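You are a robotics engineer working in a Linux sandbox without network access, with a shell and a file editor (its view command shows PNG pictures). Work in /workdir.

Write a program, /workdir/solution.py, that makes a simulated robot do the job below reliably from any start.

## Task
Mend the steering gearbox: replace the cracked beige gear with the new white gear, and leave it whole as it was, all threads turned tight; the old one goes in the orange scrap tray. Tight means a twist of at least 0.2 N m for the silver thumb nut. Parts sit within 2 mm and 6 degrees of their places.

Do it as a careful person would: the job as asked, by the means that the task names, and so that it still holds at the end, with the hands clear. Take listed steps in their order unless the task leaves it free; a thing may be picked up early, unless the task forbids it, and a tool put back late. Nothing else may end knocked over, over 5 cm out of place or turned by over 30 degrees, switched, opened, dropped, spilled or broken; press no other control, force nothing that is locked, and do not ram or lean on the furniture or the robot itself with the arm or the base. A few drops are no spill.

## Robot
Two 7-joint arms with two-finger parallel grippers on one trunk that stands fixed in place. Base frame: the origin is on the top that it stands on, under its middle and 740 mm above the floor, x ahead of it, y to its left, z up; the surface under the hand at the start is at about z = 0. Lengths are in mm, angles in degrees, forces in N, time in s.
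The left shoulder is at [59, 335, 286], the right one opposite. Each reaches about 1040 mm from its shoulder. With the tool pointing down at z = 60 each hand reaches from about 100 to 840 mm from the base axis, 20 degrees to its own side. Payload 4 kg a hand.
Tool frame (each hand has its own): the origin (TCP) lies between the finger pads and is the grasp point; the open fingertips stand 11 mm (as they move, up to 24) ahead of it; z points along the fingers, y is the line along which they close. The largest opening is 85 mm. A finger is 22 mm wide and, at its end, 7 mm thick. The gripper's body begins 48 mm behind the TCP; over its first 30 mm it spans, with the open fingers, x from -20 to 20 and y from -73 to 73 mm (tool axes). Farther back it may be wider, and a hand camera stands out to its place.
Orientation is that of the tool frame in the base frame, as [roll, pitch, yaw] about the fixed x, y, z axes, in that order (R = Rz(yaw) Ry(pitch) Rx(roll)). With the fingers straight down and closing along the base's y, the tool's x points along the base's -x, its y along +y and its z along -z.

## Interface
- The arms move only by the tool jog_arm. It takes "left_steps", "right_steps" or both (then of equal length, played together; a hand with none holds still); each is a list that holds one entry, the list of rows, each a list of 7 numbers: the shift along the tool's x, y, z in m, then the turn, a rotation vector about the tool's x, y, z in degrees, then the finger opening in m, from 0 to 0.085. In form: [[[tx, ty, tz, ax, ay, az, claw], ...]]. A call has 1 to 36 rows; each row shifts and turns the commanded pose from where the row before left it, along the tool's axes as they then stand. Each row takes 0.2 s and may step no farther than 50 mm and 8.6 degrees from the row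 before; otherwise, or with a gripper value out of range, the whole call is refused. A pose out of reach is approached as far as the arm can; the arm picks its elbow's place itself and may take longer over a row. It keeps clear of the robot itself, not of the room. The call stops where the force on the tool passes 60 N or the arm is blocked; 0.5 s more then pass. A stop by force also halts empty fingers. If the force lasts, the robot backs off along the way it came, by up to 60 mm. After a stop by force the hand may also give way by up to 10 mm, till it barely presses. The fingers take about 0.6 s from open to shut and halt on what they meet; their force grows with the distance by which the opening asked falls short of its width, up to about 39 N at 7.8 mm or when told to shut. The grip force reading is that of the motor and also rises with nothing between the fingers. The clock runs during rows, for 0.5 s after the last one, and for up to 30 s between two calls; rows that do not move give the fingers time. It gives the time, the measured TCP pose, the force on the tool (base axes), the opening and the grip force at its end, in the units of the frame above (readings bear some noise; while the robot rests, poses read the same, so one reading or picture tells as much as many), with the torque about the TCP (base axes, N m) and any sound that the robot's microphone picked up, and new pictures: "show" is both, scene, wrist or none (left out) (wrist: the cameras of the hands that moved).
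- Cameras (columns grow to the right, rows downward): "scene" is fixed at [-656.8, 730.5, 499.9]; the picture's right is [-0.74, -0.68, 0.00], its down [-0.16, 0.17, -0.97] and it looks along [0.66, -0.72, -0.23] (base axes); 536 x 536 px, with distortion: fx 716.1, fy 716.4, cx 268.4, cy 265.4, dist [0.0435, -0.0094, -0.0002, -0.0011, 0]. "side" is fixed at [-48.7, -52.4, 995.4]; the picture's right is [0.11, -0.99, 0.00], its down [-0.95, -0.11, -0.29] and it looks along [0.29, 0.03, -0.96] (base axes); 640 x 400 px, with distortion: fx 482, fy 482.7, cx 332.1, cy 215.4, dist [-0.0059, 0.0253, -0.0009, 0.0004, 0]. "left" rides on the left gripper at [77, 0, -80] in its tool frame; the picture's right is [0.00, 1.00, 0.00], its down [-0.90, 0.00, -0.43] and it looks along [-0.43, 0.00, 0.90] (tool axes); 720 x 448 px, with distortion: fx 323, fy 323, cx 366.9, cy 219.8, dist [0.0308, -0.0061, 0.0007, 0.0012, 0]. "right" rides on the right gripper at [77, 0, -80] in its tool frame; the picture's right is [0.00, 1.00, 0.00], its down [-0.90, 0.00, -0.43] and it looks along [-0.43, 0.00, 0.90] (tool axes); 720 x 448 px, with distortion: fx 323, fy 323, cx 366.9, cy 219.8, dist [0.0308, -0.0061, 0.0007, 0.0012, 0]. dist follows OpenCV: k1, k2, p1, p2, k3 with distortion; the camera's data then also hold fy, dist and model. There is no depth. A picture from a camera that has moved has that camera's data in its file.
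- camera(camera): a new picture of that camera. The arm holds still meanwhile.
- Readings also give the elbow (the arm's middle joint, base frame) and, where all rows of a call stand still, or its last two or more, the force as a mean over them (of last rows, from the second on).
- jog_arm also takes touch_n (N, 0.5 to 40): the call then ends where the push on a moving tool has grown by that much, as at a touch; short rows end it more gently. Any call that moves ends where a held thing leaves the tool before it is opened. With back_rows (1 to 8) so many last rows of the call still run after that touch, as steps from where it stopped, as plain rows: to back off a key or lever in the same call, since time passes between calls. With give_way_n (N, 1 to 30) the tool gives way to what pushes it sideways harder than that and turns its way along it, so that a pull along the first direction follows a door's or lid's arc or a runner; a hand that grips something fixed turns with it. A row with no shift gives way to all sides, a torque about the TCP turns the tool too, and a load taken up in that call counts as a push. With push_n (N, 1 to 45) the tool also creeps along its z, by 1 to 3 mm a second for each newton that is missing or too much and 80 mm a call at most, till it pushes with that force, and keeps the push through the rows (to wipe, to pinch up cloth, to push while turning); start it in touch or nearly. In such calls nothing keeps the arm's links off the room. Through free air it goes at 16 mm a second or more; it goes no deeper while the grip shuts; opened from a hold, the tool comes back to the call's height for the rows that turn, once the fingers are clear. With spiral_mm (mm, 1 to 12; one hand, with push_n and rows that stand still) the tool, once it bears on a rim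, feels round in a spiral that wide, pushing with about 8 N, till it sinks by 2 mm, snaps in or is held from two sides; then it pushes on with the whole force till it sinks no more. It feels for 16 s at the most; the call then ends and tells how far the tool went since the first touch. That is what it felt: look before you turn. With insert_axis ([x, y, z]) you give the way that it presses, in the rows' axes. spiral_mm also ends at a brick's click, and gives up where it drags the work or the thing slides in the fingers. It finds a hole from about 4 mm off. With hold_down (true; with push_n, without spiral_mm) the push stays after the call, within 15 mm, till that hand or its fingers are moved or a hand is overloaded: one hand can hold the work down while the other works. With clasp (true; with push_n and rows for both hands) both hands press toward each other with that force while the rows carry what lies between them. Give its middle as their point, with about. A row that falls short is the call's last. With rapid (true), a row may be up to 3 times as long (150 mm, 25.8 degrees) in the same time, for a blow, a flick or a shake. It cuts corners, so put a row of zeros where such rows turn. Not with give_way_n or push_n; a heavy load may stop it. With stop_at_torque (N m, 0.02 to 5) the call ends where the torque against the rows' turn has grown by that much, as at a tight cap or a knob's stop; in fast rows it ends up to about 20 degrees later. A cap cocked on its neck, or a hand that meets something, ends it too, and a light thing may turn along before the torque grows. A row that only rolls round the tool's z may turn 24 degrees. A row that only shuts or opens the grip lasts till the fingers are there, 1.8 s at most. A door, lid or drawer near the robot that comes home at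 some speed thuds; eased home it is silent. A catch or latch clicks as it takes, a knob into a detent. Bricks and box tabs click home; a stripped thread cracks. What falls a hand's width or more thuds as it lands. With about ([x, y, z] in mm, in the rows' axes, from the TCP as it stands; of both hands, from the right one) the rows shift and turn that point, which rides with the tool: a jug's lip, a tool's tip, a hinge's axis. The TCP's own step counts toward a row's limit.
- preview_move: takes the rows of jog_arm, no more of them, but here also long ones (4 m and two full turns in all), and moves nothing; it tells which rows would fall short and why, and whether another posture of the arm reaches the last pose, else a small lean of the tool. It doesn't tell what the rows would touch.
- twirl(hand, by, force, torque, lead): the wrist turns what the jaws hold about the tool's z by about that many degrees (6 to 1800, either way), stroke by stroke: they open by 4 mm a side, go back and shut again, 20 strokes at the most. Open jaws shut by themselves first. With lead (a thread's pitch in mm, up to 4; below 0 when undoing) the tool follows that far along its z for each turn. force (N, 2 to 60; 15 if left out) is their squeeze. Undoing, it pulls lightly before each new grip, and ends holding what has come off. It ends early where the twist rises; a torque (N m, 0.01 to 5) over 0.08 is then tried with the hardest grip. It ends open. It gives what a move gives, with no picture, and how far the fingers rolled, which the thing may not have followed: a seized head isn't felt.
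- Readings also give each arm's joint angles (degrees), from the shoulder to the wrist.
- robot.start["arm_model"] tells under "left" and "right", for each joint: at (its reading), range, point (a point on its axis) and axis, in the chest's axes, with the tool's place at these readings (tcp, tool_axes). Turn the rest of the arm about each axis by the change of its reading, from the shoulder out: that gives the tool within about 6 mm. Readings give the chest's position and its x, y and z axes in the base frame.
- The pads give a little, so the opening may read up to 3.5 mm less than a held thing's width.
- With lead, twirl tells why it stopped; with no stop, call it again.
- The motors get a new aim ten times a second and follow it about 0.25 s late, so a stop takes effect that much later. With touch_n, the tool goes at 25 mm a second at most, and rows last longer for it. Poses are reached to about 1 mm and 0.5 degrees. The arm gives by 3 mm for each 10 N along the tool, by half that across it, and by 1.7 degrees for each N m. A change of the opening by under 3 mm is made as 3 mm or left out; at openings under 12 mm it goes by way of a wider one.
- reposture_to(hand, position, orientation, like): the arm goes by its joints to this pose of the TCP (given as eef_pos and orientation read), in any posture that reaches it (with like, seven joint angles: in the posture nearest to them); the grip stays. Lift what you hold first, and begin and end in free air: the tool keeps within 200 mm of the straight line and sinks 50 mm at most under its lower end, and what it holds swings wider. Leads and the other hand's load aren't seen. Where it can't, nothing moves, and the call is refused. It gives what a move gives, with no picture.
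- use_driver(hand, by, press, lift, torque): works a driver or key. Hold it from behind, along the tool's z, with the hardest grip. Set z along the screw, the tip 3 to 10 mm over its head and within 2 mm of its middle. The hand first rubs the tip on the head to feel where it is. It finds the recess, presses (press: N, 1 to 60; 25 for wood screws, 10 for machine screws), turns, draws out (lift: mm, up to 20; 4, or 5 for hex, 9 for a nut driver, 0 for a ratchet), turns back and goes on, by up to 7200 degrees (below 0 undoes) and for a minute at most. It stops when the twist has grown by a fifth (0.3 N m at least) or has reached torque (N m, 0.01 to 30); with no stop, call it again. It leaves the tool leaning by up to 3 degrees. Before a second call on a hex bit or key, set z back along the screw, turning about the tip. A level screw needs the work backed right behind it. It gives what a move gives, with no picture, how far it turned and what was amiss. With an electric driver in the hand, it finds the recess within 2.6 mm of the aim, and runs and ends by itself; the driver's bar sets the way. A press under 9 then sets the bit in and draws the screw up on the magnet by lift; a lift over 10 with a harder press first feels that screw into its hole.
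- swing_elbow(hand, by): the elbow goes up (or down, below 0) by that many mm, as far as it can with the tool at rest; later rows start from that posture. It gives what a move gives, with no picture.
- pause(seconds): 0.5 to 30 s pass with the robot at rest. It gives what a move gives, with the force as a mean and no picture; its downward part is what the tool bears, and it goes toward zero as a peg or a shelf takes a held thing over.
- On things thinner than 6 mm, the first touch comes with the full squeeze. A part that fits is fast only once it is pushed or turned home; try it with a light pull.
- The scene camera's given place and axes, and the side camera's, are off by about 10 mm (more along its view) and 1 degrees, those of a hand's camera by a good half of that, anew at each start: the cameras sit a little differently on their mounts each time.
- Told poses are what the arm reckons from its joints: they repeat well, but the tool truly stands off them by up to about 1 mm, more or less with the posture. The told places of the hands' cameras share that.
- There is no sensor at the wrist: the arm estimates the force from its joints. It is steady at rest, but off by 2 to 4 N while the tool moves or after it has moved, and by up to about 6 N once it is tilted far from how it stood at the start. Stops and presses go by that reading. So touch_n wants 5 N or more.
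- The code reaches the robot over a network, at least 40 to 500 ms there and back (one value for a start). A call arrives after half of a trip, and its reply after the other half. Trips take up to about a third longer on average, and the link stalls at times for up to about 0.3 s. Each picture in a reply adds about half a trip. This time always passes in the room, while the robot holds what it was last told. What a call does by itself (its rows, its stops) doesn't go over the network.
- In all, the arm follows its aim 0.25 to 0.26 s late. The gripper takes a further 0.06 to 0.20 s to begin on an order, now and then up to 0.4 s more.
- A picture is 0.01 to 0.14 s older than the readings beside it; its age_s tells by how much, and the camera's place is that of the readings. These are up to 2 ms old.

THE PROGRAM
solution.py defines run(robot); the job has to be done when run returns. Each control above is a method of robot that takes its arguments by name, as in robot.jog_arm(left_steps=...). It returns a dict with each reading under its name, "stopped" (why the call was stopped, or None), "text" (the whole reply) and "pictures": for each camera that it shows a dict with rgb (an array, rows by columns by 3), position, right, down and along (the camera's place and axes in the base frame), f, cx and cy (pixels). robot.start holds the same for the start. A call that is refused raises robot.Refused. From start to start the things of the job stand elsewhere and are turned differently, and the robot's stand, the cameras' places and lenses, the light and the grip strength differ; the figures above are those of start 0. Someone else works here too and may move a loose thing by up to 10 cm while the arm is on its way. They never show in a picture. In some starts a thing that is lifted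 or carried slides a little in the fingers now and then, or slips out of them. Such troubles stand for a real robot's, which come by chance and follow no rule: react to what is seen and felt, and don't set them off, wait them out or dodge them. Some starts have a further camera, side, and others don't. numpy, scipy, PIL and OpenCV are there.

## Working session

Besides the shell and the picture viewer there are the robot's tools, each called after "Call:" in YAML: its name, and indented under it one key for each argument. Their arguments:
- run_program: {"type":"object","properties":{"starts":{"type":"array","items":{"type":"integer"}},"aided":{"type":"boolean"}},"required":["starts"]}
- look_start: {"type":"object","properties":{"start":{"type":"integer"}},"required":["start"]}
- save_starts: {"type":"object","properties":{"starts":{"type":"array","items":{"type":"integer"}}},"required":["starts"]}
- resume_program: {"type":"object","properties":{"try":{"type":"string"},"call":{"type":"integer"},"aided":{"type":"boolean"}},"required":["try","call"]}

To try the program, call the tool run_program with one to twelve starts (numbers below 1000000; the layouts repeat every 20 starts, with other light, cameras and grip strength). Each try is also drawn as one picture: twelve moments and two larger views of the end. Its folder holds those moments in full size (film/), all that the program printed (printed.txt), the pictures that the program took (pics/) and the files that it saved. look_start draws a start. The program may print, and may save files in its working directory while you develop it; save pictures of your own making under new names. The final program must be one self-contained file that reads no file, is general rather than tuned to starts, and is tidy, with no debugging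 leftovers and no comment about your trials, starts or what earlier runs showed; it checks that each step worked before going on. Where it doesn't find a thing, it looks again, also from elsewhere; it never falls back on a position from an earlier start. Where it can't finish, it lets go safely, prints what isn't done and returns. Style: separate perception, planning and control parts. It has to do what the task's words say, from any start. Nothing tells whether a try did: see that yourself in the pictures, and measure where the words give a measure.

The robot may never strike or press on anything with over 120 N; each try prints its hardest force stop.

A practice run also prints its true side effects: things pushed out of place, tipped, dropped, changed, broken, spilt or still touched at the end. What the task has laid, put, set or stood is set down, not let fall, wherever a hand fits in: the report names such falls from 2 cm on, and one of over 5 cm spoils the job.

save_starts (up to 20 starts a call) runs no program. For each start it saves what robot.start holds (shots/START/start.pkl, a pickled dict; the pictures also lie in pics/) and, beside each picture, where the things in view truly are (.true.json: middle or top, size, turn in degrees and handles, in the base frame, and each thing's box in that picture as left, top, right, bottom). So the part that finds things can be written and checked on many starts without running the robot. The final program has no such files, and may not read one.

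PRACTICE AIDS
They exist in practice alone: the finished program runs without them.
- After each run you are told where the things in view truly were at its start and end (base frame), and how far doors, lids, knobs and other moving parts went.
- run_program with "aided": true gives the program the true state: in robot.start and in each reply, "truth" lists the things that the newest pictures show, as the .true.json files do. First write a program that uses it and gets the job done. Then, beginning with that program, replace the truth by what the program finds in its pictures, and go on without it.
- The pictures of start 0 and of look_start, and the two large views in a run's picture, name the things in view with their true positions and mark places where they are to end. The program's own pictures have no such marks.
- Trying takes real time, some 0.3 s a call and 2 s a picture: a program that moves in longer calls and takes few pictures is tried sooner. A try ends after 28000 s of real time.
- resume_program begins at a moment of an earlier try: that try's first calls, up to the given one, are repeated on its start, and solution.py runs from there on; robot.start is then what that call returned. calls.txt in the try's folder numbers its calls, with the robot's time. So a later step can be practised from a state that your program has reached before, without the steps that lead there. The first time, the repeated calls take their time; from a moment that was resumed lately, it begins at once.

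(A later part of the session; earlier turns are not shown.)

Call:
run_program:
  starts: [181,183,184,190,194,196,197,199,209,215,223,233]
  aided: false

```text
start 181: the program ran to its end; ended at 1299 s after 625 calls; force stops 0; side effects: none; picture: runs/032_start181/film.png
truly, at the start (base frame, mm): new white gear middle [174.0, 288.0, 10.0], turned -167.0 degrees; blue middle gear middle [300.0, 283.0, 76.0], turned -90.0 degrees; red output gear middle [300.0, 246.0, 93.0], turned -90.0 degrees; silver bridge plate middle [300.0, 285.0, 96.0], turned -90.0 degrees; silver thumb nut middle [268.0, 362.0, 108.0], turned -90.0 degrees; silver thumb nut middle [332.0, 362.0, 108.0], turned -90.0 degrees; silver thumb nut middle [300.0, 206.0, 108.0], turned -90.0 degrees; cracked beige gear middle [300.0, 321.0, 66.0], turned -90.0 degrees; scrap top [300.0, 10.0, 4.0], turned -90.0 degrees; gearbox leaflet middle [544.0, 190.0, 133.0], turned -95.0 degrees; orange scrap tray middle [300.0, 10.0, 15.0], turned -90.0 degrees; motor pinion middle [300.0, 358.0, 61.0], turned to 0.0 degrees (shut 0.0, open 360.0)
truly, at the end (base frame, mm): new white gear middle [300.0, 321.0, 66.0], turned -62.0 degrees; blue middle gear middle [300.0, 283.0, 76.0], turned -115.0 degrees; red output gear middle [300.0, 246.0, 93.0], turned -93.0 degrees; silver bridge plate middle [300.0, 284.0, 96.0], turned -90.0 degrees; silver thumb nut middle [268.0, 362.0, 108.0], turned 136.0 degrees; silver thumb nut middle [332.0, 362.0, 108.0], turned 116.0 degrees; silver thumb nut middle [300.0, 206.0, 108.0], turned 123.0 degrees; cracked beige gear middle [300.0, 10.0, 14.0], turned -112.0 degrees; scrap top [300.0, 10.0, 4.0], turned -90.0 degrees
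truly, parts that move: motor pinion turns from 0 (shut) to 360 (open) degrees: 0 at the start, 0 to 0 on the way, 0 at the end
Trying to fit the blue gear: the fingers shut to 0.0 mm, not 25.7
The gearbox is mended.

start 183: the program ran to its end; ended at 1595 s after 861 calls; force stops 0; side effects: none; picture: runs/032_start183/film.png
truly, at the start (base frame, mm): new white gear middle [256.0, 215.0, 10.0], turned -92.0 degrees; blue middle gear middle [150.0, 133.0, 76.0], turned -90.0 degrees; red output gear middle [150.0, 96.0, 93.0], turned -90.0 degrees; silver bridge plate middle [150.0, 135.0, 96.0], turned -90.0 degrees; silver thumb nut middle [118.0, 212.0, 108.0], turned -90.0 degrees; silver thumb nut middle [182.0, 212.0, 108.0], turned -90.0 degrees; silver thumb nut middle [150.0, 56.0, 108.0], turned -90.0 degrees; cracked beige gear middle [150.0, 171.0, 66.0], turned -90.0 degrees; scrap top [150.0, -140.0, 4.0], turned -90.0 degrees; gearbox leaflet middle [471.0, 113.0, 133.0], turned -90.0 degrees; motor pinion middle [150.0, 208.0, 61.0], turned to 0.0 degrees (shut 0.0, open 360.0)
truly, at the end (base frame, mm): new white gear middle [150.0, 170.0, 66.0], turned -159.0 degrees; blue middle gear middle [150.0, 133.0, 76.0], turned -5.0 degrees; red output gear middle [150.0, 96.0, 93.0], turned -71.0 degrees; silver bridge plate middle [150.0, 135.0, 96.0], turned -90.0 degrees; silver thumb nut middle [118.0, 212.0, 108.0], turned 62.0 degrees; silver thumb nut middle [182.0, 212.0, 108.0], turned 29.0 degrees; silver thumb nut middle [150.0, 56.0, 108.0], turned 116.0 degrees; cracked beige gear middle [149.0, -140.0, 14.0], turned -15.0 degrees; scrap top [150.0, -140.0, 4.0], turned -90.0 degrees
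truly, parts that move: motor pinion turns from 0 (shut) to 360 (open) degrees: 0 at the start, 0 to 0 on the way, 0 at the end
Trying to fit the new gear: the right hand stopped in row 3 (right hand): the held thing left the tool; the commanded pose is now the measured one
Trying to fit the blue gear: the fingers shut to 0.0 mm, not 25.7
The gearbox is mended.

start 184: the program ran to its end; ended at 1253 s after 578 calls; force stops 0; side effects: none; picture: runs/032_start184/film.png
truly, at the start (base frame, mm): new white gear middle [185.0, -172.0, 10.0], turned -178.0 degrees; blue middle gear middle [300.0, -317.0, 76.0], turned -90.0 degrees; red output gear middle [300.0, -354.0, 93.0], turned -90.0 degrees; silver bridge plate middle [300.0, -315.0, 96.0], turned -90.0 degrees; silver thumb nut middle [268.0, -238.0, 108.0], turned -90.0 degrees; silver thumb nut middle [332.0, -238.0, 108.0], turned -90.0 degrees; silver thumb nut middle [300.0, -394.0, 108.0], turned -90.0 degrees; cracked beige gear middle [300.0, -279.0, 66.0], turned -90.0 degrees; scrap top [300.0, -590.0, 4.0], turned -90.0 degrees; gearbox leaflet middle [516.0, -208.0, 133.0], turned -84.0 degrees; orange scrap tray middle [300.0, -590.0, 15.0], turned -90.0 degrees; motor pinion middle [300.0, -242.0, 61.0], turned to 0.0 degrees (shut 0.0, open 360.0)
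truly, at the end (base frame, mm): new white gear middle [300.0, -279.0, 66.0], turned 159.0 degrees; blue middle gear middle [300.0, -317.0, 76.0], turned 179.0 degrees; red output gear middle [300.0, -354.0, 93.0], turned -54.0 degrees; silver bridge plate middle [300.0, -315.0, 96.0], turned -90.0 degrees; silver thumb nut middle [268.0, -238.0, 108.0], turned 17.0 degrees; silver thumb nut middle [332.0, -238.0, 108.0], turned 100.0 degrees; silver thumb nut middle [300.0, -394.0, 108.0], turned 139.0 degrees; cracked beige gear middle [299.0, -590.0, 14.0], turned -112.0 degrees; scrap top [300.0, -590.0, 4.0], turned -90.0 degrees
truly, parts that move: motor pinion turns from 0 (shut) to 360 (open) degrees: 0 at the start, 0 to 0 on the way, 0 at the end
The gearbox is mended.

start 190: the program ran to its end; ended at 1869 s after 762 calls; force stops 0; side effects: none; picture: runs/032_start190/film.png
truly, at the start (base frame, mm): new white gear middle [222.0, 540.0, 10.0], turned -149.0 degrees; blue middle gear middle [300.0, 283.0, 76.0], turned -90.0 degrees; red output gear middle [300.0, 246.0, 93.0], turned -90.0 degrees; silver bridge plate middle [300.0, 285.0, 96.0], turned -90.0 degrees; silver thumb nut middle [268.0, 362.0, 108.0], turned -90.0 degrees; silver thumb nut middle [332.0, 362.0, 108.0], turned -90.0 degrees; silver thumb nut middle [300.0, 206.0, 108.0], turned -90.0 degrees; cracked beige gear middle [300.0, 321.0, 66.0], turned -90.0 degrees; scrap top [300.0, 10.0, 4.0], turned -90.0 degrees; orange scrap tray middle [300.0, 10.0, 15.0], turned -90.0 degrees; motor pinion middle [300.0, 358.0, 61.0], turned to 0.0 degrees (shut 0.0, open 360.0); gearbox leaflet middle [513.0, 306.0, 133.0], turned -102.0 degrees
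truly, at the end (base frame, mm): new white gear middle [300.0, 321.0, 66.0], turned -131.0 degrees; blue middle gear middle [300.0, 283.0, 76.0], turned -101.0 degrees; red output gear middle [300.0, 246.0, 93.0], turned -99.0 degrees; silver bridge plate middle [300.0, 284.0, 96.0], turned -90.0 degrees; silver thumb nut middle [268.0, 362.0, 108.0], turned 20.0 degrees; silver thumb nut middle [332.0, 362.0, 108.0], turned 117.0 degrees; silver thumb nut middle [300.0, 206.0, 108.0], turned 131.0 degrees; cracked beige gear middle [303.0, 10.0, 14.0], turned -126.0 degrees; scrap top [300.0, 10.0, 4.0], turned -90.0 degrees
truly, parts that move: motor pinion turns from 0 (shut) to 360 (open) degrees: 0 at the start, 0 to 0 on the way, 0 at the end
Trying to take off the first nut: the left hand stopped in row 12 (left hand): the held thing left the tool; the commanded pose is now the measured one
Trying to fit the new gear: the fingers shut to 0.0 mm, not 25.7
The gearbox is mended.

start 194: the program ran to its end; ended at 1387 s after 603 calls; force stops 0; side effects: none; picture: runs/032_start194/film.png
truly, at the start (base frame, mm): new white gear middle [128.0, 220.0, 10.0], turned 129.0 degrees; blue middle gear middle [200.0, -17.0, 76.0], turned -90.0 degrees; red output gear middle [200.0, -54.0, 93.0], turned -90.0 degrees; silver bridge plate middle [200.0, -15.0, 96.0], turned -90.0 degrees; silver thumb nut middle [168.0, 62.0, 108.0], turned -90.0 degrees; silver thumb nut middle [232.0, 62.0, 108.0], turned -90.0 degrees; silver thumb nut middle [200.0, -94.0, 108.0], turned -90.0 degrees; cracked beige gear middle [200.0, 21.0, 66.0], turned -90.0 degrees; scrap top [200.0, -290.0, 4.0], turned -90.0 degrees; gearbox leaflet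 middle [441.0, 62.0, 133.0], turned -73.0 degrees; motor pinion middle [200.0, 58.0, 61.0], turned to 0.0 degrees (shut 0.0, open 360.0); orange scrap tray middle [200.0, -290.0, 15.0], turned -90.0 degrees
truly, at the end (base frame, mm): new white gear middle [200.0, 20.0, 66.0], turned -117.0 degrees; blue middle gear middle [200.0, -17.0, 76.0], turned -78.0 degrees; red output gear middle [200.0, -54.0, 93.0], turned -109.0 degrees; silver bridge plate middle [200.0, -15.0, 96.0], turned -90.0 degrees; silver thumb nut middle [220.0, 180.0, 8.0], turned 34.0 degrees; silver thumb nut middle [200.0, 259.0, 8.0], turned 10.0 degrees; silver thumb nut middle [397.0, -280.0, 8.0], turned -3.0 degrees; cracked beige gear middle [202.0, -290.0, 14.0], turned -52.0 degrees; scrap top [200.0, -290.0, 4.0], turned -90.0 degrees
truly, parts that move: motor pinion turns from 0 (shut) to 360 (open) degrees: 0 at the start, 0 to 0 on the way, 0 at the end
Trying to fit the bridge: the bridge has slid in the fingers
Trying to fit the bridge: the bridge has slid in the fingers
Trying to screw the third nut tight: the third nut has slid in the fingers
Trying to screw the third nut tight: the third nut has slid in the fingers
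Trying to screw the third nut tight: the third nut has slid in the fingers
Trying to screw the third nut tight: the third nut has slid in the fingers
Trying to screw the third nut tight: the third nut has slid in the fingers
Trying to screw the third nut tight: the third nut has slid in the fingers
Trying to screw the third nut tight: the third nut has slid in the fingers
Trying to screw the third nut tight: the third nut has slid in the fingers
Trying to screw the third nut tight: the third nut has slid in the fingers
Trying to screw the third nut tight: the third nut has slid in the fingers
Not done: screw the third nut tight; screw the second nut tight; screw the first nut tight

start 196: the program ran to its end; ended at 1621 s after 701 calls; force stops 0; side effects: none; picture: runs/032_start196/film.png
truly, at the start (base frame, mm): new white gear middle [94.0, 158.0, 10.0], turned 11.0 degrees; blue middle gear middle [200.0, -17.0, 76.0], turned -90.0 degrees; red output gear middle [200.0, -54.0, 93.0], turned -90.0 degrees; silver bridge plate middle [200.0, -15.0, 96.0], turned -90.0 degrees; silver thumb nut middle [168.0, 62.0, 108.0], turned -90.0 degrees; silver thumb nut middle [232.0, 62.0, 108.0], turned -90.0 degrees; silver thumb nut middle [200.0, -94.0, 108.0], turned -90.0 degrees; cracked beige gear middle [200.0, 21.0, 66.0], turned -90.0 degrees; scrap top [200.0, -290.0, 4.0], turned -90.0 degrees; gearbox leaflet middle [498.0, 124.0, 133.0], turned -84.0 degrees; blue filament spool middle [540.0, -530.0, 28.0], turned 180.0 degrees; motor pinion middle [200.0, 58.0, 61.0], turned to 0.0 degrees (shut 0.0, open 360.0); orange scrap tray middle [200.0, -290.0, 15.0], turned -90.0 degrees
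truly, at the end (base frame, mm): new white gear middle [200.0, 21.0, 66.0], turned 76.0 degrees; blue middle gear middle [200.0, -17.0, 76.0], turned -77.0 degrees; red output gear middle [200.0, -54.0, 93.0], turned -124.0 degrees; silver bridge plate middle [200.0, -15.0, 96.0], turned -90.0 degrees; silver thumb nut middle [168.0, 62.0, 108.0], turned 50.0 degrees; silver thumb nut middle [232.0, 62.0, 108.0], turned 38.0 degrees; silver thumb nut middle [200.0, -94.0, 108.0], turned 99.0 degrees; cracked beige gear middle [199.0, -291.0, 14.0], turned -71.0 degrees; scrap top [200.0, -290.0, 4.0], turned -90.0 degrees
truly, parts that move: motor pinion turns from 0 (shut) to 360 (open) degrees: 0 at the start, 0 to 0 on the way, 0 at the end
Trying to put the cracked gear in the tray: the left hand stopped in row 10 (left hand): the held thing left the tool; the commanded pose is now the measured one
Trying to fit the red gear: the right hand stopped in row 7 (right hand): the held thing left the tool; the commanded pose is now the measured one
Trying to fit the bridge: the right hand stopped in row 3 (right hand): the held thing left the tool; the commanded pose is now the measured one
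The gearbox is mended.

start 197: the program ran to its end; ended at 1503 s after 657 calls; force stops 0; side effects: none; picture: runs/032_start197/film.png
truly, at the start (base frame, mm): new white gear middle [247.0, 185.0, 10.0], turned 88.0 degrees; blue middle gear middle [200.0, -17.0, 76.0], turned -90.0 degrees; red output gear middle [200.0, -54.0, 93.0], turned -90.0 degrees; silver bridge plate middle [200.0, -15.0, 96.0], turned -90.0 degrees; silver thumb nut middle [168.0, 62.0, 108.0], turned -90.0 degrees; silver thumb nut middle [232.0, 62.0, 108.0], turned -90.0 degrees; silver thumb nut middle [200.0, -94.0, 108.0], turned -90.0 degrees; cracked beige gear middle [200.0, 21.0, 66.0], turned -90.0 degrees; scrap top [200.0, -290.0, 4.0], turned -90.0 degrees; gearbox leaflet middle [471.0, -108.0, 133.0], turned -77.0 degrees; motor pinion middle [200.0, 58.0, 61.0], turned to 0.0 degrees (shut 0.0, open 360.0); orange scrap tray middle [200.0, -290.0, 15.0], turned -90.0 degrees
truly, at the end (base frame, mm): new white gear middle [200.0, 21.0, 66.0], turned 172.0 degrees; blue middle gear middle [200.0, -17.0, 76.0], turned -77.0 degrees; red output gear middle [200.0, -54.0, 93.0], turned -82.0 degrees; silver bridge plate middle [200.0, -15.0, 96.0], turned -90.0 degrees; silver thumb nut middle [168.0, 62.0, 108.0], turned 8.0 degrees; silver thumb nut middle [232.0, 62.0, 108.0], turned -32.0 degrees; silver thumb nut middle [200.0, -94.0, 108.0], turned 91.0 degrees; cracked beige gear middle [197.0, -290.0, 14.0], turned -52.0 degrees; scrap top [200.0, -290.0, 4.0], turned -90.0 degrees
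truly, parts that move: motor pinion turns from 0 (shut) to 360 (open) degrees: 0 at the start, 0 to 0 on the way, 0 at the end
Trying to fit the bridge: the right hand stopped in row 14 (right hand): the held thing left the tool; the commanded pose is now the measured one
Trying to screw the second nut tight: the right hand stopped in row 12 (right hand): the held thing left the tool; the commanded pose is now the measured one
The gearbox is mended.

start 199: the program ran to its end; ended at 1456 s after 609 calls; force stops 0; side effects: none; picture: runs/032_start199/film.png
truly, at the start (base frame, mm): new white gear middle [301.0, 5.0, 10.0], turned -12.0 degrees; blue middle gear middle [200.0, -17.0, 76.0], turned -90.0 degrees; red output gear middle [200.0, -54.0, 93.0], turned -90.0 degrees; silver bridge plate middle [200.0, -15.0, 96.0], turned -90.0 degrees; silver thumb nut middle [168.0, 62.0, 108.0], turned -90.0 degrees; silver thumb nut middle [232.0, 62.0, 108.0], turned -90.0 degrees; silver thumb nut middle [200.0, -94.0, 108.0], turned -90.0 degrees; cracked beige gear middle [200.0, 21.0, 66.0], turned -90.0 degrees; scrap top [200.0, -290.0, 4.0], turned -90.0 degrees; gearbox leaflet middle [460.0, -1.0, 133.0], turned -87.0 degrees; blue filament spool middle [540.0, -530.0, 28.0], turned 180.0 degrees; orange scrap tray middle [200.0, -290.0, 15.0], turned -90.0 degrees
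truly, at the end (base frame, mm): new white gear middle [200.0, 21.0, 66.0], turned -49.0 degrees; blue middle gear middle [200.0, -17.0, 76.0], turned -11.0 degrees; red output gear middle [200.0, -54.0, 93.0], turned -81.0 degrees; silver bridge plate middle [200.0, -16.0, 96.0], turned -90.0 degrees; silver thumb nut middle [168.0, 62.0, 108.0], turned 50.0 degrees; silver thumb nut middle [232.0, 62.0, 108.0], turned 117.0 degrees; silver thumb nut middle [200.0, -94.0, 108.0], turned 130.0 degrees; cracked beige gear middle [198.0, -291.0, 14.0], turned -52.0 degrees; scrap top [200.0, -290.0, 4.0], turned -90.0 degrees
truly, parts that move: motor pinion turns from 0 (shut) to 360 (open) degrees: 0 at the start, 0 to 0 on the way, 0 at the end
The gearbox is mended.

start 209: the program ran to its end; ended at 1378 s after 609 calls; force stops 0; side effects: none; picture: runs/032_start209/film.png
truly, at the start (base frame, mm): new white gear middle [93.0, 14.0, 10.0], turned 3.0 degrees; blue middle gear middle [200.0, -17.0, 76.0], turned -90.0 degrees; red output gear middle [200.0, -54.0, 93.0], turned -90.0 degrees; silver bridge plate middle [200.0, -15.0, 96.0], turned -90.0 degrees; silver thumb nut middle [168.0, 62.0, 108.0], turned -90.0 degrees; silver thumb nut middle [232.0, 62.0, 108.0], turned -90.0 degrees; silver thumb nut middle [200.0, -94.0, 108.0], turned -90.0 degrees; cracked beige gear middle [200.0, 21.0, 66.0], turned -90.0 degrees; scrap top [200.0, -290.0, 4.0], turned -90.0 degrees; gearbox leaflet middle [458.0, 87.0, 133.0], turned -72.0 degrees; orange scrap tray middle [200.0, -290.0, 15.0], turned -90.0 degrees; blue filament spool middle [540.0, -530.0, 28.0], turned 180.0 degrees
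truly, at the end (base frame, mm): new white gear middle [200.0, 21.0, 66.0], turned -7.0 degrees; blue middle gear middle [200.0, -17.0, 76.0], turned -71.0 degrees; red output gear middle [200.0, -54.0, 93.0], turned -139.0 degrees; silver bridge plate middle [200.0, -14.0, 96.0], turned -90.0 degrees; silver thumb nut middle [168.0, 62.0, 108.0], turned 71.0 degrees; silver thumb nut middle [232.0, 62.0, 108.0], turned 109.0 degrees; silver thumb nut middle [200.0, -94.0, 108.0], turned 113.0 degrees; cracked beige gear middle [197.0, -290.0, 14.0], turned -54.0 degrees; scrap top [200.0, -290.0, 4.0], turned -90.0 degrees
truly, parts that move: motor pinion turns from 0 (shut) to 360 (open) degrees: 0 at the start, 0 to 0 on the way, 0 at the end
Trying to fit the red gear: reposture_to was refused: it found no way there; nothing moved
The gearbox is mended.

start 215: the program ran to its end; ended at 1227 s after 564 calls; force stops 0; side effects: none; picture: runs/032_start215/film.png
truly, at the start (base frame, mm): new white gear middle [229.0, 273.0, 10.0], turned -126.0 degrees; blue middle gear middle [200.0, -17.0, 76.0], turned -90.0 degrees; red output gear middle [200.0, -54.0, 93.0], turned -90.0 degrees; silver bridge plate middle [200.0, -15.0, 96.0], turned -90.0 degrees; silver thumb nut middle [168.0, 62.0, 108.0], turned -90.0 degrees; silver thumb nut middle [232.0, 62.0, 108.0], turned -90.0 degrees; silver thumb nut middle [200.0, -94.0, 108.0], turned -90.0 degrees; cracked beige gear middle [200.0, 21.0, 66.0], turned -90.0 degrees; scrap top [200.0, -290.0, 4.0], turned -90.0 degrees; gearbox leaflet middle [484.0, 3.0, 133.0], turned -88.0 degrees; motor pinion middle [200.0, 58.0, 61.0], turned to 0.0 degrees (shut 0.0, open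 360.0); blue filament spool middle [540.0, -530.0, 28.0], turned 180.0 degrees; orange scrap tray middle [200.0, -290.0, 15.0], turned -90.0 degrees
truly, at the end (base frame, mm): new white gear middle [200.0, 21.0, 66.0], turned -104.0 degrees; blue middle gear middle [200.0, -17.0, 76.0], turned -154.0 degrees; red output gear middle [200.0, -54.0, 93.0], turned -77.0 degrees; silver bridge plate middle [200.0, -15.0, 96.0], turned -90.0 degrees; silver thumb nut middle [168.0, 62.0, 108.0], turned 52.0 degrees; silver thumb nut middle [232.0, 62.0, 108.0], turned 120.0 degrees; silver thumb nut middle [200.0, -94.0, 108.0], turned 125.0 degrees; cracked beige gear middle [198.0, -291.0, 14.0], turned -53.0 degrees; scrap top [200.0, -290.0, 4.0], turned -90.0 degrees
truly, parts that move: motor pinion turns from 0 (shut) to 360 (open) degrees: 0 at the start, 0 to 0 on the way, 0 at the end
The gearbox is mended.

start 223: the program ran to its end; ended at 1347 s after 766 calls; force stops 0; side effects: none; picture: runs/032_start223/film.png
truly, at the start (base frame, mm): new white gear middle [256.0, 215.0, 10.0], turned -92.0 degrees; blue middle gear middle [150.0, 133.0, 76.0], turned -90.0 degrees; red output gear middle [150.0, 96.0, 93.0], turned -90.0 degrees; silver bridge plate middle [150.0, 135.0, 96.0], turned -90.0 degrees; silver thumb nut middle [118.0, 212.0, 108.0], turned -90.0 degrees; silver thumb nut middle [182.0, 212.0, 108.0], turned -90.0 degrees; silver thumb nut middle [150.0, 56.0, 108.0], turned -90.0 degrees; cracked beige gear middle [150.0, 171.0, 66.0], turned -90.0 degrees; scrap top [150.0, -140.0, 4.0], turned -90.0 degrees; gearbox leaflet middle [471.0, 113.0, 133.0], turned -90.0 degrees; motor pinion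 middle [150.0, 208.0, 61.0], turned to 0.0 degrees (shut 0.0, open 360.0); orange scrap tray middle [150.0, -140.0, 15.0], turned -90.0 degrees
truly, at the end (base frame, mm): new white gear middle [150.0, 170.0, 66.0], turned 21.0 degrees; blue middle gear middle [150.0, 133.0, 76.0], turned 15.0 degrees; red output gear middle [150.0, 96.0, 93.0], turned -79.0 degrees; silver bridge plate middle [151.0, 135.0, 96.0], turned -90.0 degrees; silver thumb nut middle [118.0, 212.0, 108.0], turned 15.0 degrees; silver thumb nut middle [182.0, 212.0, 108.0], turned 46.0 degrees; silver thumb nut middle [150.0, 56.0, 108.0], turned 156.0 degrees; cracked beige gear middle [152.0, -142.0, 14.0], turned -141.0 degrees; scrap top [150.0, -140.0, 4.0], turned -90.0 degrees
truly, parts that move: motor pinion turns from 0 (shut) to 360 (open) degrees: 0 at the start, 0 to 0 on the way, 0 at the end
The gearbox is mended.

start 233: the program ran to its end; ended at 1615 s after 853 calls; force stops 0; side effects: none; picture: runs/032_start233/film.png
truly, at the start (base frame, mm): new white gear middle [16.0, 150.0, 10.0], turned -150.0 degrees; blue middle gear middle [150.0, 133.0, 76.0], turned -90.0 degrees; red output gear middle [150.0, 96.0, 93.0], turned -90.0 degrees; silver bridge plate middle [150.0, 135.0, 96.0], turned -90.0 degrees; silver thumb nut middle [118.0, 212.0, 108.0], turned -90.0 degrees; silver thumb nut middle [182.0, 212.0, 108.0], turned -90.0 degrees; silver thumb nut middle [150.0, 56.0, 108.0], turned -90.0 degrees; cracked beige gear middle [150.0, 171.0, 66.0], turned -90.0 degrees; scrap top [150.0, -140.0, 4.0], turned -90.0 degrees; gearbox leaflet middle [469.0, 122.0, 133.0], turned -103.0 degrees; orange scrap tray middle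 [150.0, -140.0, 15.0], turned -90.0 degrees
truly, at the end (base frame, mm): new white gear middle [150.0, 170.0, 66.0], turned -117.0 degrees; blue middle gear middle [150.0, 133.0, 76.0], turned -108.0 degrees; red output gear middle [150.0, 96.0, 93.0], turned -95.0 degrees; silver bridge plate middle [150.0, 135.0, 96.0], turned -90.0 degrees; silver thumb nut middle [118.0, 212.0, 108.0], turned -1.0 degrees; silver thumb nut middle [182.0, 212.0, 108.0], turned 12.0 degrees; silver thumb nut middle [150.0, 56.0, 108.0], turned 126.0 degrees; cracked beige gear middle [152.0, -143.0, 14.0], turned -177.0 degrees; scrap top [150.0, -140.0, 4.0], turned -90.0 degrees
truly, parts that move: motor pinion turns from 0 (shut) to 360 (open) degrees: 0 at the start, 0 to 0 on the way, 0 at the end
Trying to fit the bridge: the right hand stopped in row 14 (right hand): the held thing left the tool; the commanded pose is now the measured one
The gearbox is mended.
```

View /workdir/runs/032_start194/film.png

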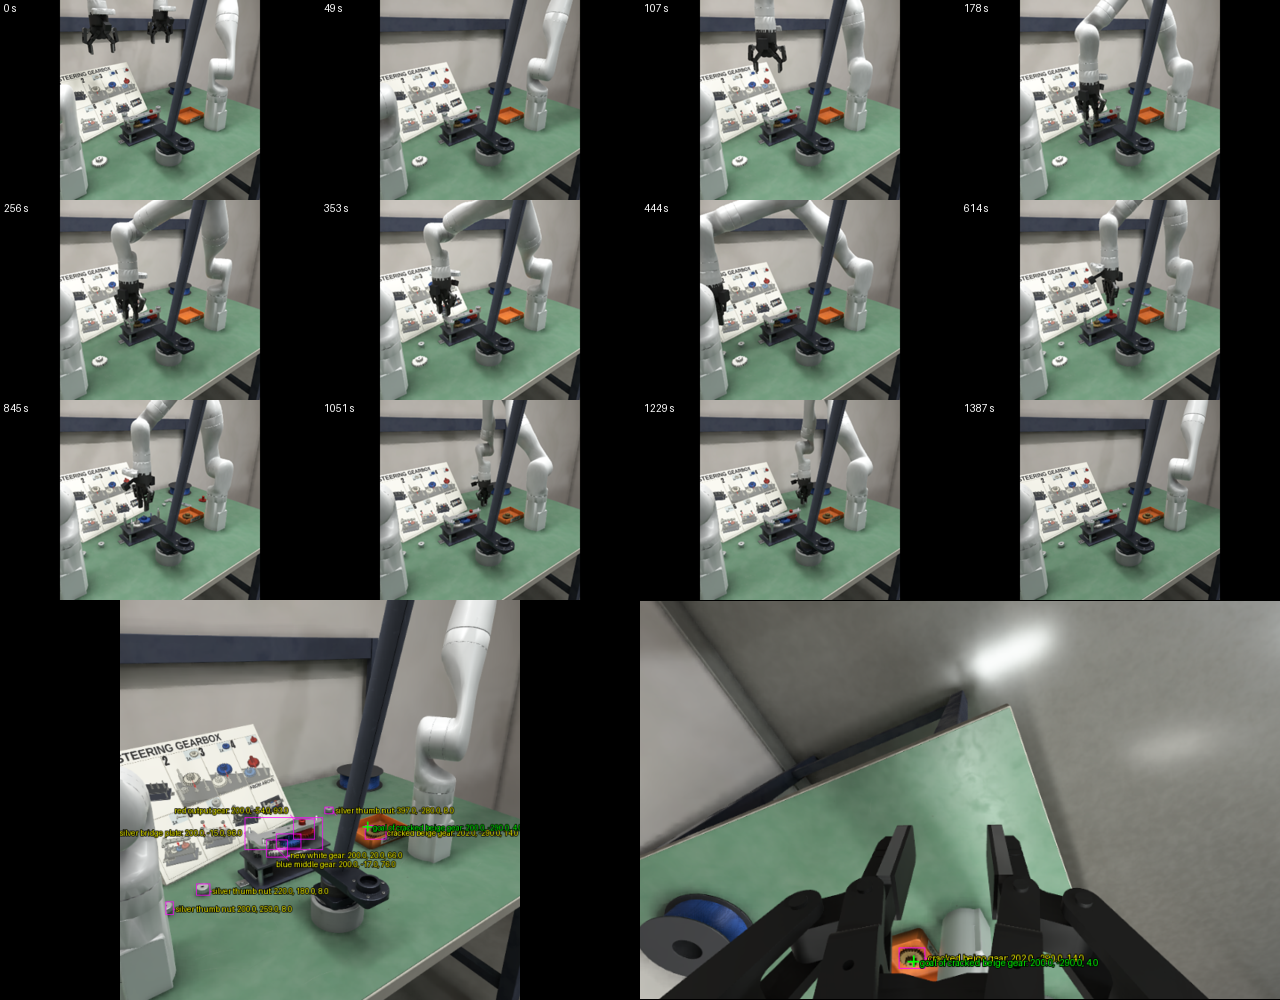

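```bash
cd /workdir; ls runs/032_start194; ls runs/032_start194/pics | wc -l; tail -130 runs/032_start194/calls.txt | cut -c1-170; ls src; wc -l src/*; cat build.sh
```

```text
calls.txt
film
film.png
pics
printed.txt
solution.py
166
474 1131.5 s jog_arm
475 1133.8 s jog_arm
476 1135.0 s jog_arm
477 1141.3 s jog_arm
478 1141.8 s camera
479 1148.4 s jog_arm
480 1150.2 s jog_arm
481 1152.3 s jog_arm
482 1153.6 s jog_arm
483 1155.3 s jog_arm
484 1155.7 s camera
485 1157.3 s jog_arm
486 1157.7 s camera
487 1159.5 s jog_arm
488 1160.6 s jog_arm
489 1161.8 s jog_arm
490 1163.0 s jog_arm
491 1164.8 s jog_arm
492 1166.0 s jog_arm
493 1167.1 s jog_arm
494 1168.2 s jog_arm
495 1169.5 s jog_arm
496 1170.6 s jog_arm
497 1171.9 s jog_arm
498 1174.3 s jog_arm
499 1175.4 s jog_arm
500 1181.7 s jog_arm
501 1182.3 s camera
502 1188.7 s jog_arm
503 1190.5 s jog_arm
504 1192.7 s jog_arm
505 1194.1 s jog_arm
506 1195.9 s jog_arm
507 1196.3 s camera
508 1197.9 s jog_arm
509 1198.3 s camera
510 1200.0 s jog_arm
511 1201.1 s jog_arm
512 1202.9 s jog_arm
513 1204.0 s jog_arm
514 1205.1 s jog_arm
515 1206.3 s jog_arm
516 1207.5 s jog_arm
517 1208.6 s jog_arm
518 1210.0 s jog_arm
519 1212.4 s jog_arm
520 1213.6 s jog_arm
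521 1220.2 s jog_arm
522 1220.6 s camera
523 1227.1 s jog_arm
524 1228.8 s jog_arm
525 1231.0 s jog_arm
526 1232.3 s jog_arm
527 1234.0 s jog_arm
528 1234.4 s camera
529 1235.9 s jog_arm
530 1236.3 s camera
531 1238.0 s jog_arm
532 1239.1 s jog_arm
533 1241.2 s jog_arm
534 1242.3 s jog_arm
535 1243.5 s jog_arm
536 1244.6 s jog_arm
537 1245.8 s jog_arm
538 1246.9 s jog_arm
539 1248.4 s jog_arm
540 1250.8 s jog_arm
541 1252.0 s jog_arm
542 1258.5 s jog_arm
543 1259.0 s camera
544 1265.5 s jog_arm
545 1267.3 s jog_arm
546 1269.5 s jog_arm
547 1270.8 s jog_arm
548 1272.5 s jog_arm
549 1272.9 s camera
550 1274.5 s jog_arm
551 1275.1 s camera
552 1276.8 s jog_arm
553 1278.5 s jog_arm
554 1279.7 s jog_arm
555 1281.0 s jog_arm
556 1283.4 s jog_arm
557 1284.6 s jog_arm
558 1291.0 s jog_arm
559 1291.4 s camera
560 1298.0 s jog_arm
561 1299.7 s jog_arm
562 1301.8 s jog_arm
563 1303.3 s jog_arm
564 1305.1 s jog_arm
565 1305.5 s camera
566 1307.0 s jog_arm
567 1307.5 s camera
568 1309.2 s jog_arm
569 1310.3 s jog_arm
570 1312.3 s jog_arm
571 1313.4 s jog_arm
572 1314.8 s jog_arm
573 1317.1 s jog_arm
574 1318.2 s jog_arm
575 1324.6 s jog_arm
576 1325.0 s camera
577 1331.5 s jog_arm
578 1333.3 s jog_arm
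579 1335.4 s jog_arm
580 1336.9 s jog_arm
581 1338.6 s jog_arm
582 1339.1 s camera
583 1340.6 s jog_arm
584 1341.1 s camera
585 1342.9 s jog_arm
586 1344.0 s jog_arm
587 1345.1 s jog_arm
588 1346.8 s jog_arm
589 1347.9 s jog_arm
590 1349.0 s jog_arm
591 1350.6 s jog_arm
592 1352.9 s jog_arm
593 1354.1 s jog_arm
594 1360.5 s jog_arm
595 1361.0 s camera
596 1367.4 s jog_arm
597 1369.1 s jog_arm
598 1371.2 s jog_arm
599 1372.6 s jog_arm
600 1374.3 s jog_arm
601 1374.7 s camera
602 1383.4 s jog_arm
603 1386.7 s jog_arm
dev_collect.py
dev_drop.py
dev_drop2.py
dev_rec.py
dev_resume.py
p0_model.py
p1_perception.py
p1b_tumbled.py
p2_planning.py
p3_control.py
p4_job.py
    45 src/dev_collect.py
    53 src/dev_drop.py
    49 src/dev_drop2.py
    34 src/dev_rec.py
    21 src/dev_resume.py
   214 src/p0_model.py
   361 src/p1_perception.py
   329 src/p1b_tumbled.py
   608 src/p2_planning.py
   178 src/p3_control.py
   688 src/p4_job.py
  2580 total
#!/bin/sh
# ./build.sh: core.py and a recording solution.py; ./build.sh final: the plain program
cd /workdir
for f in src/p0_model.py src/p1_perception.py src/p1b_tumbled.py src/p2_planning.py src/p3_control.py src/p4_job.py; do python3 -c "import sys;print(open('$f').read().strip()+'\n\n')"; done > core.py
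if [ "$1" = final ]; then python3 -c "print(''.join(l for l in open('core.py') if 'robot.note(' not in l).strip())" > solution.py
else cat core.py src/dev_rec.py > solution.py; fi
python3 -c "import core, solution"
```

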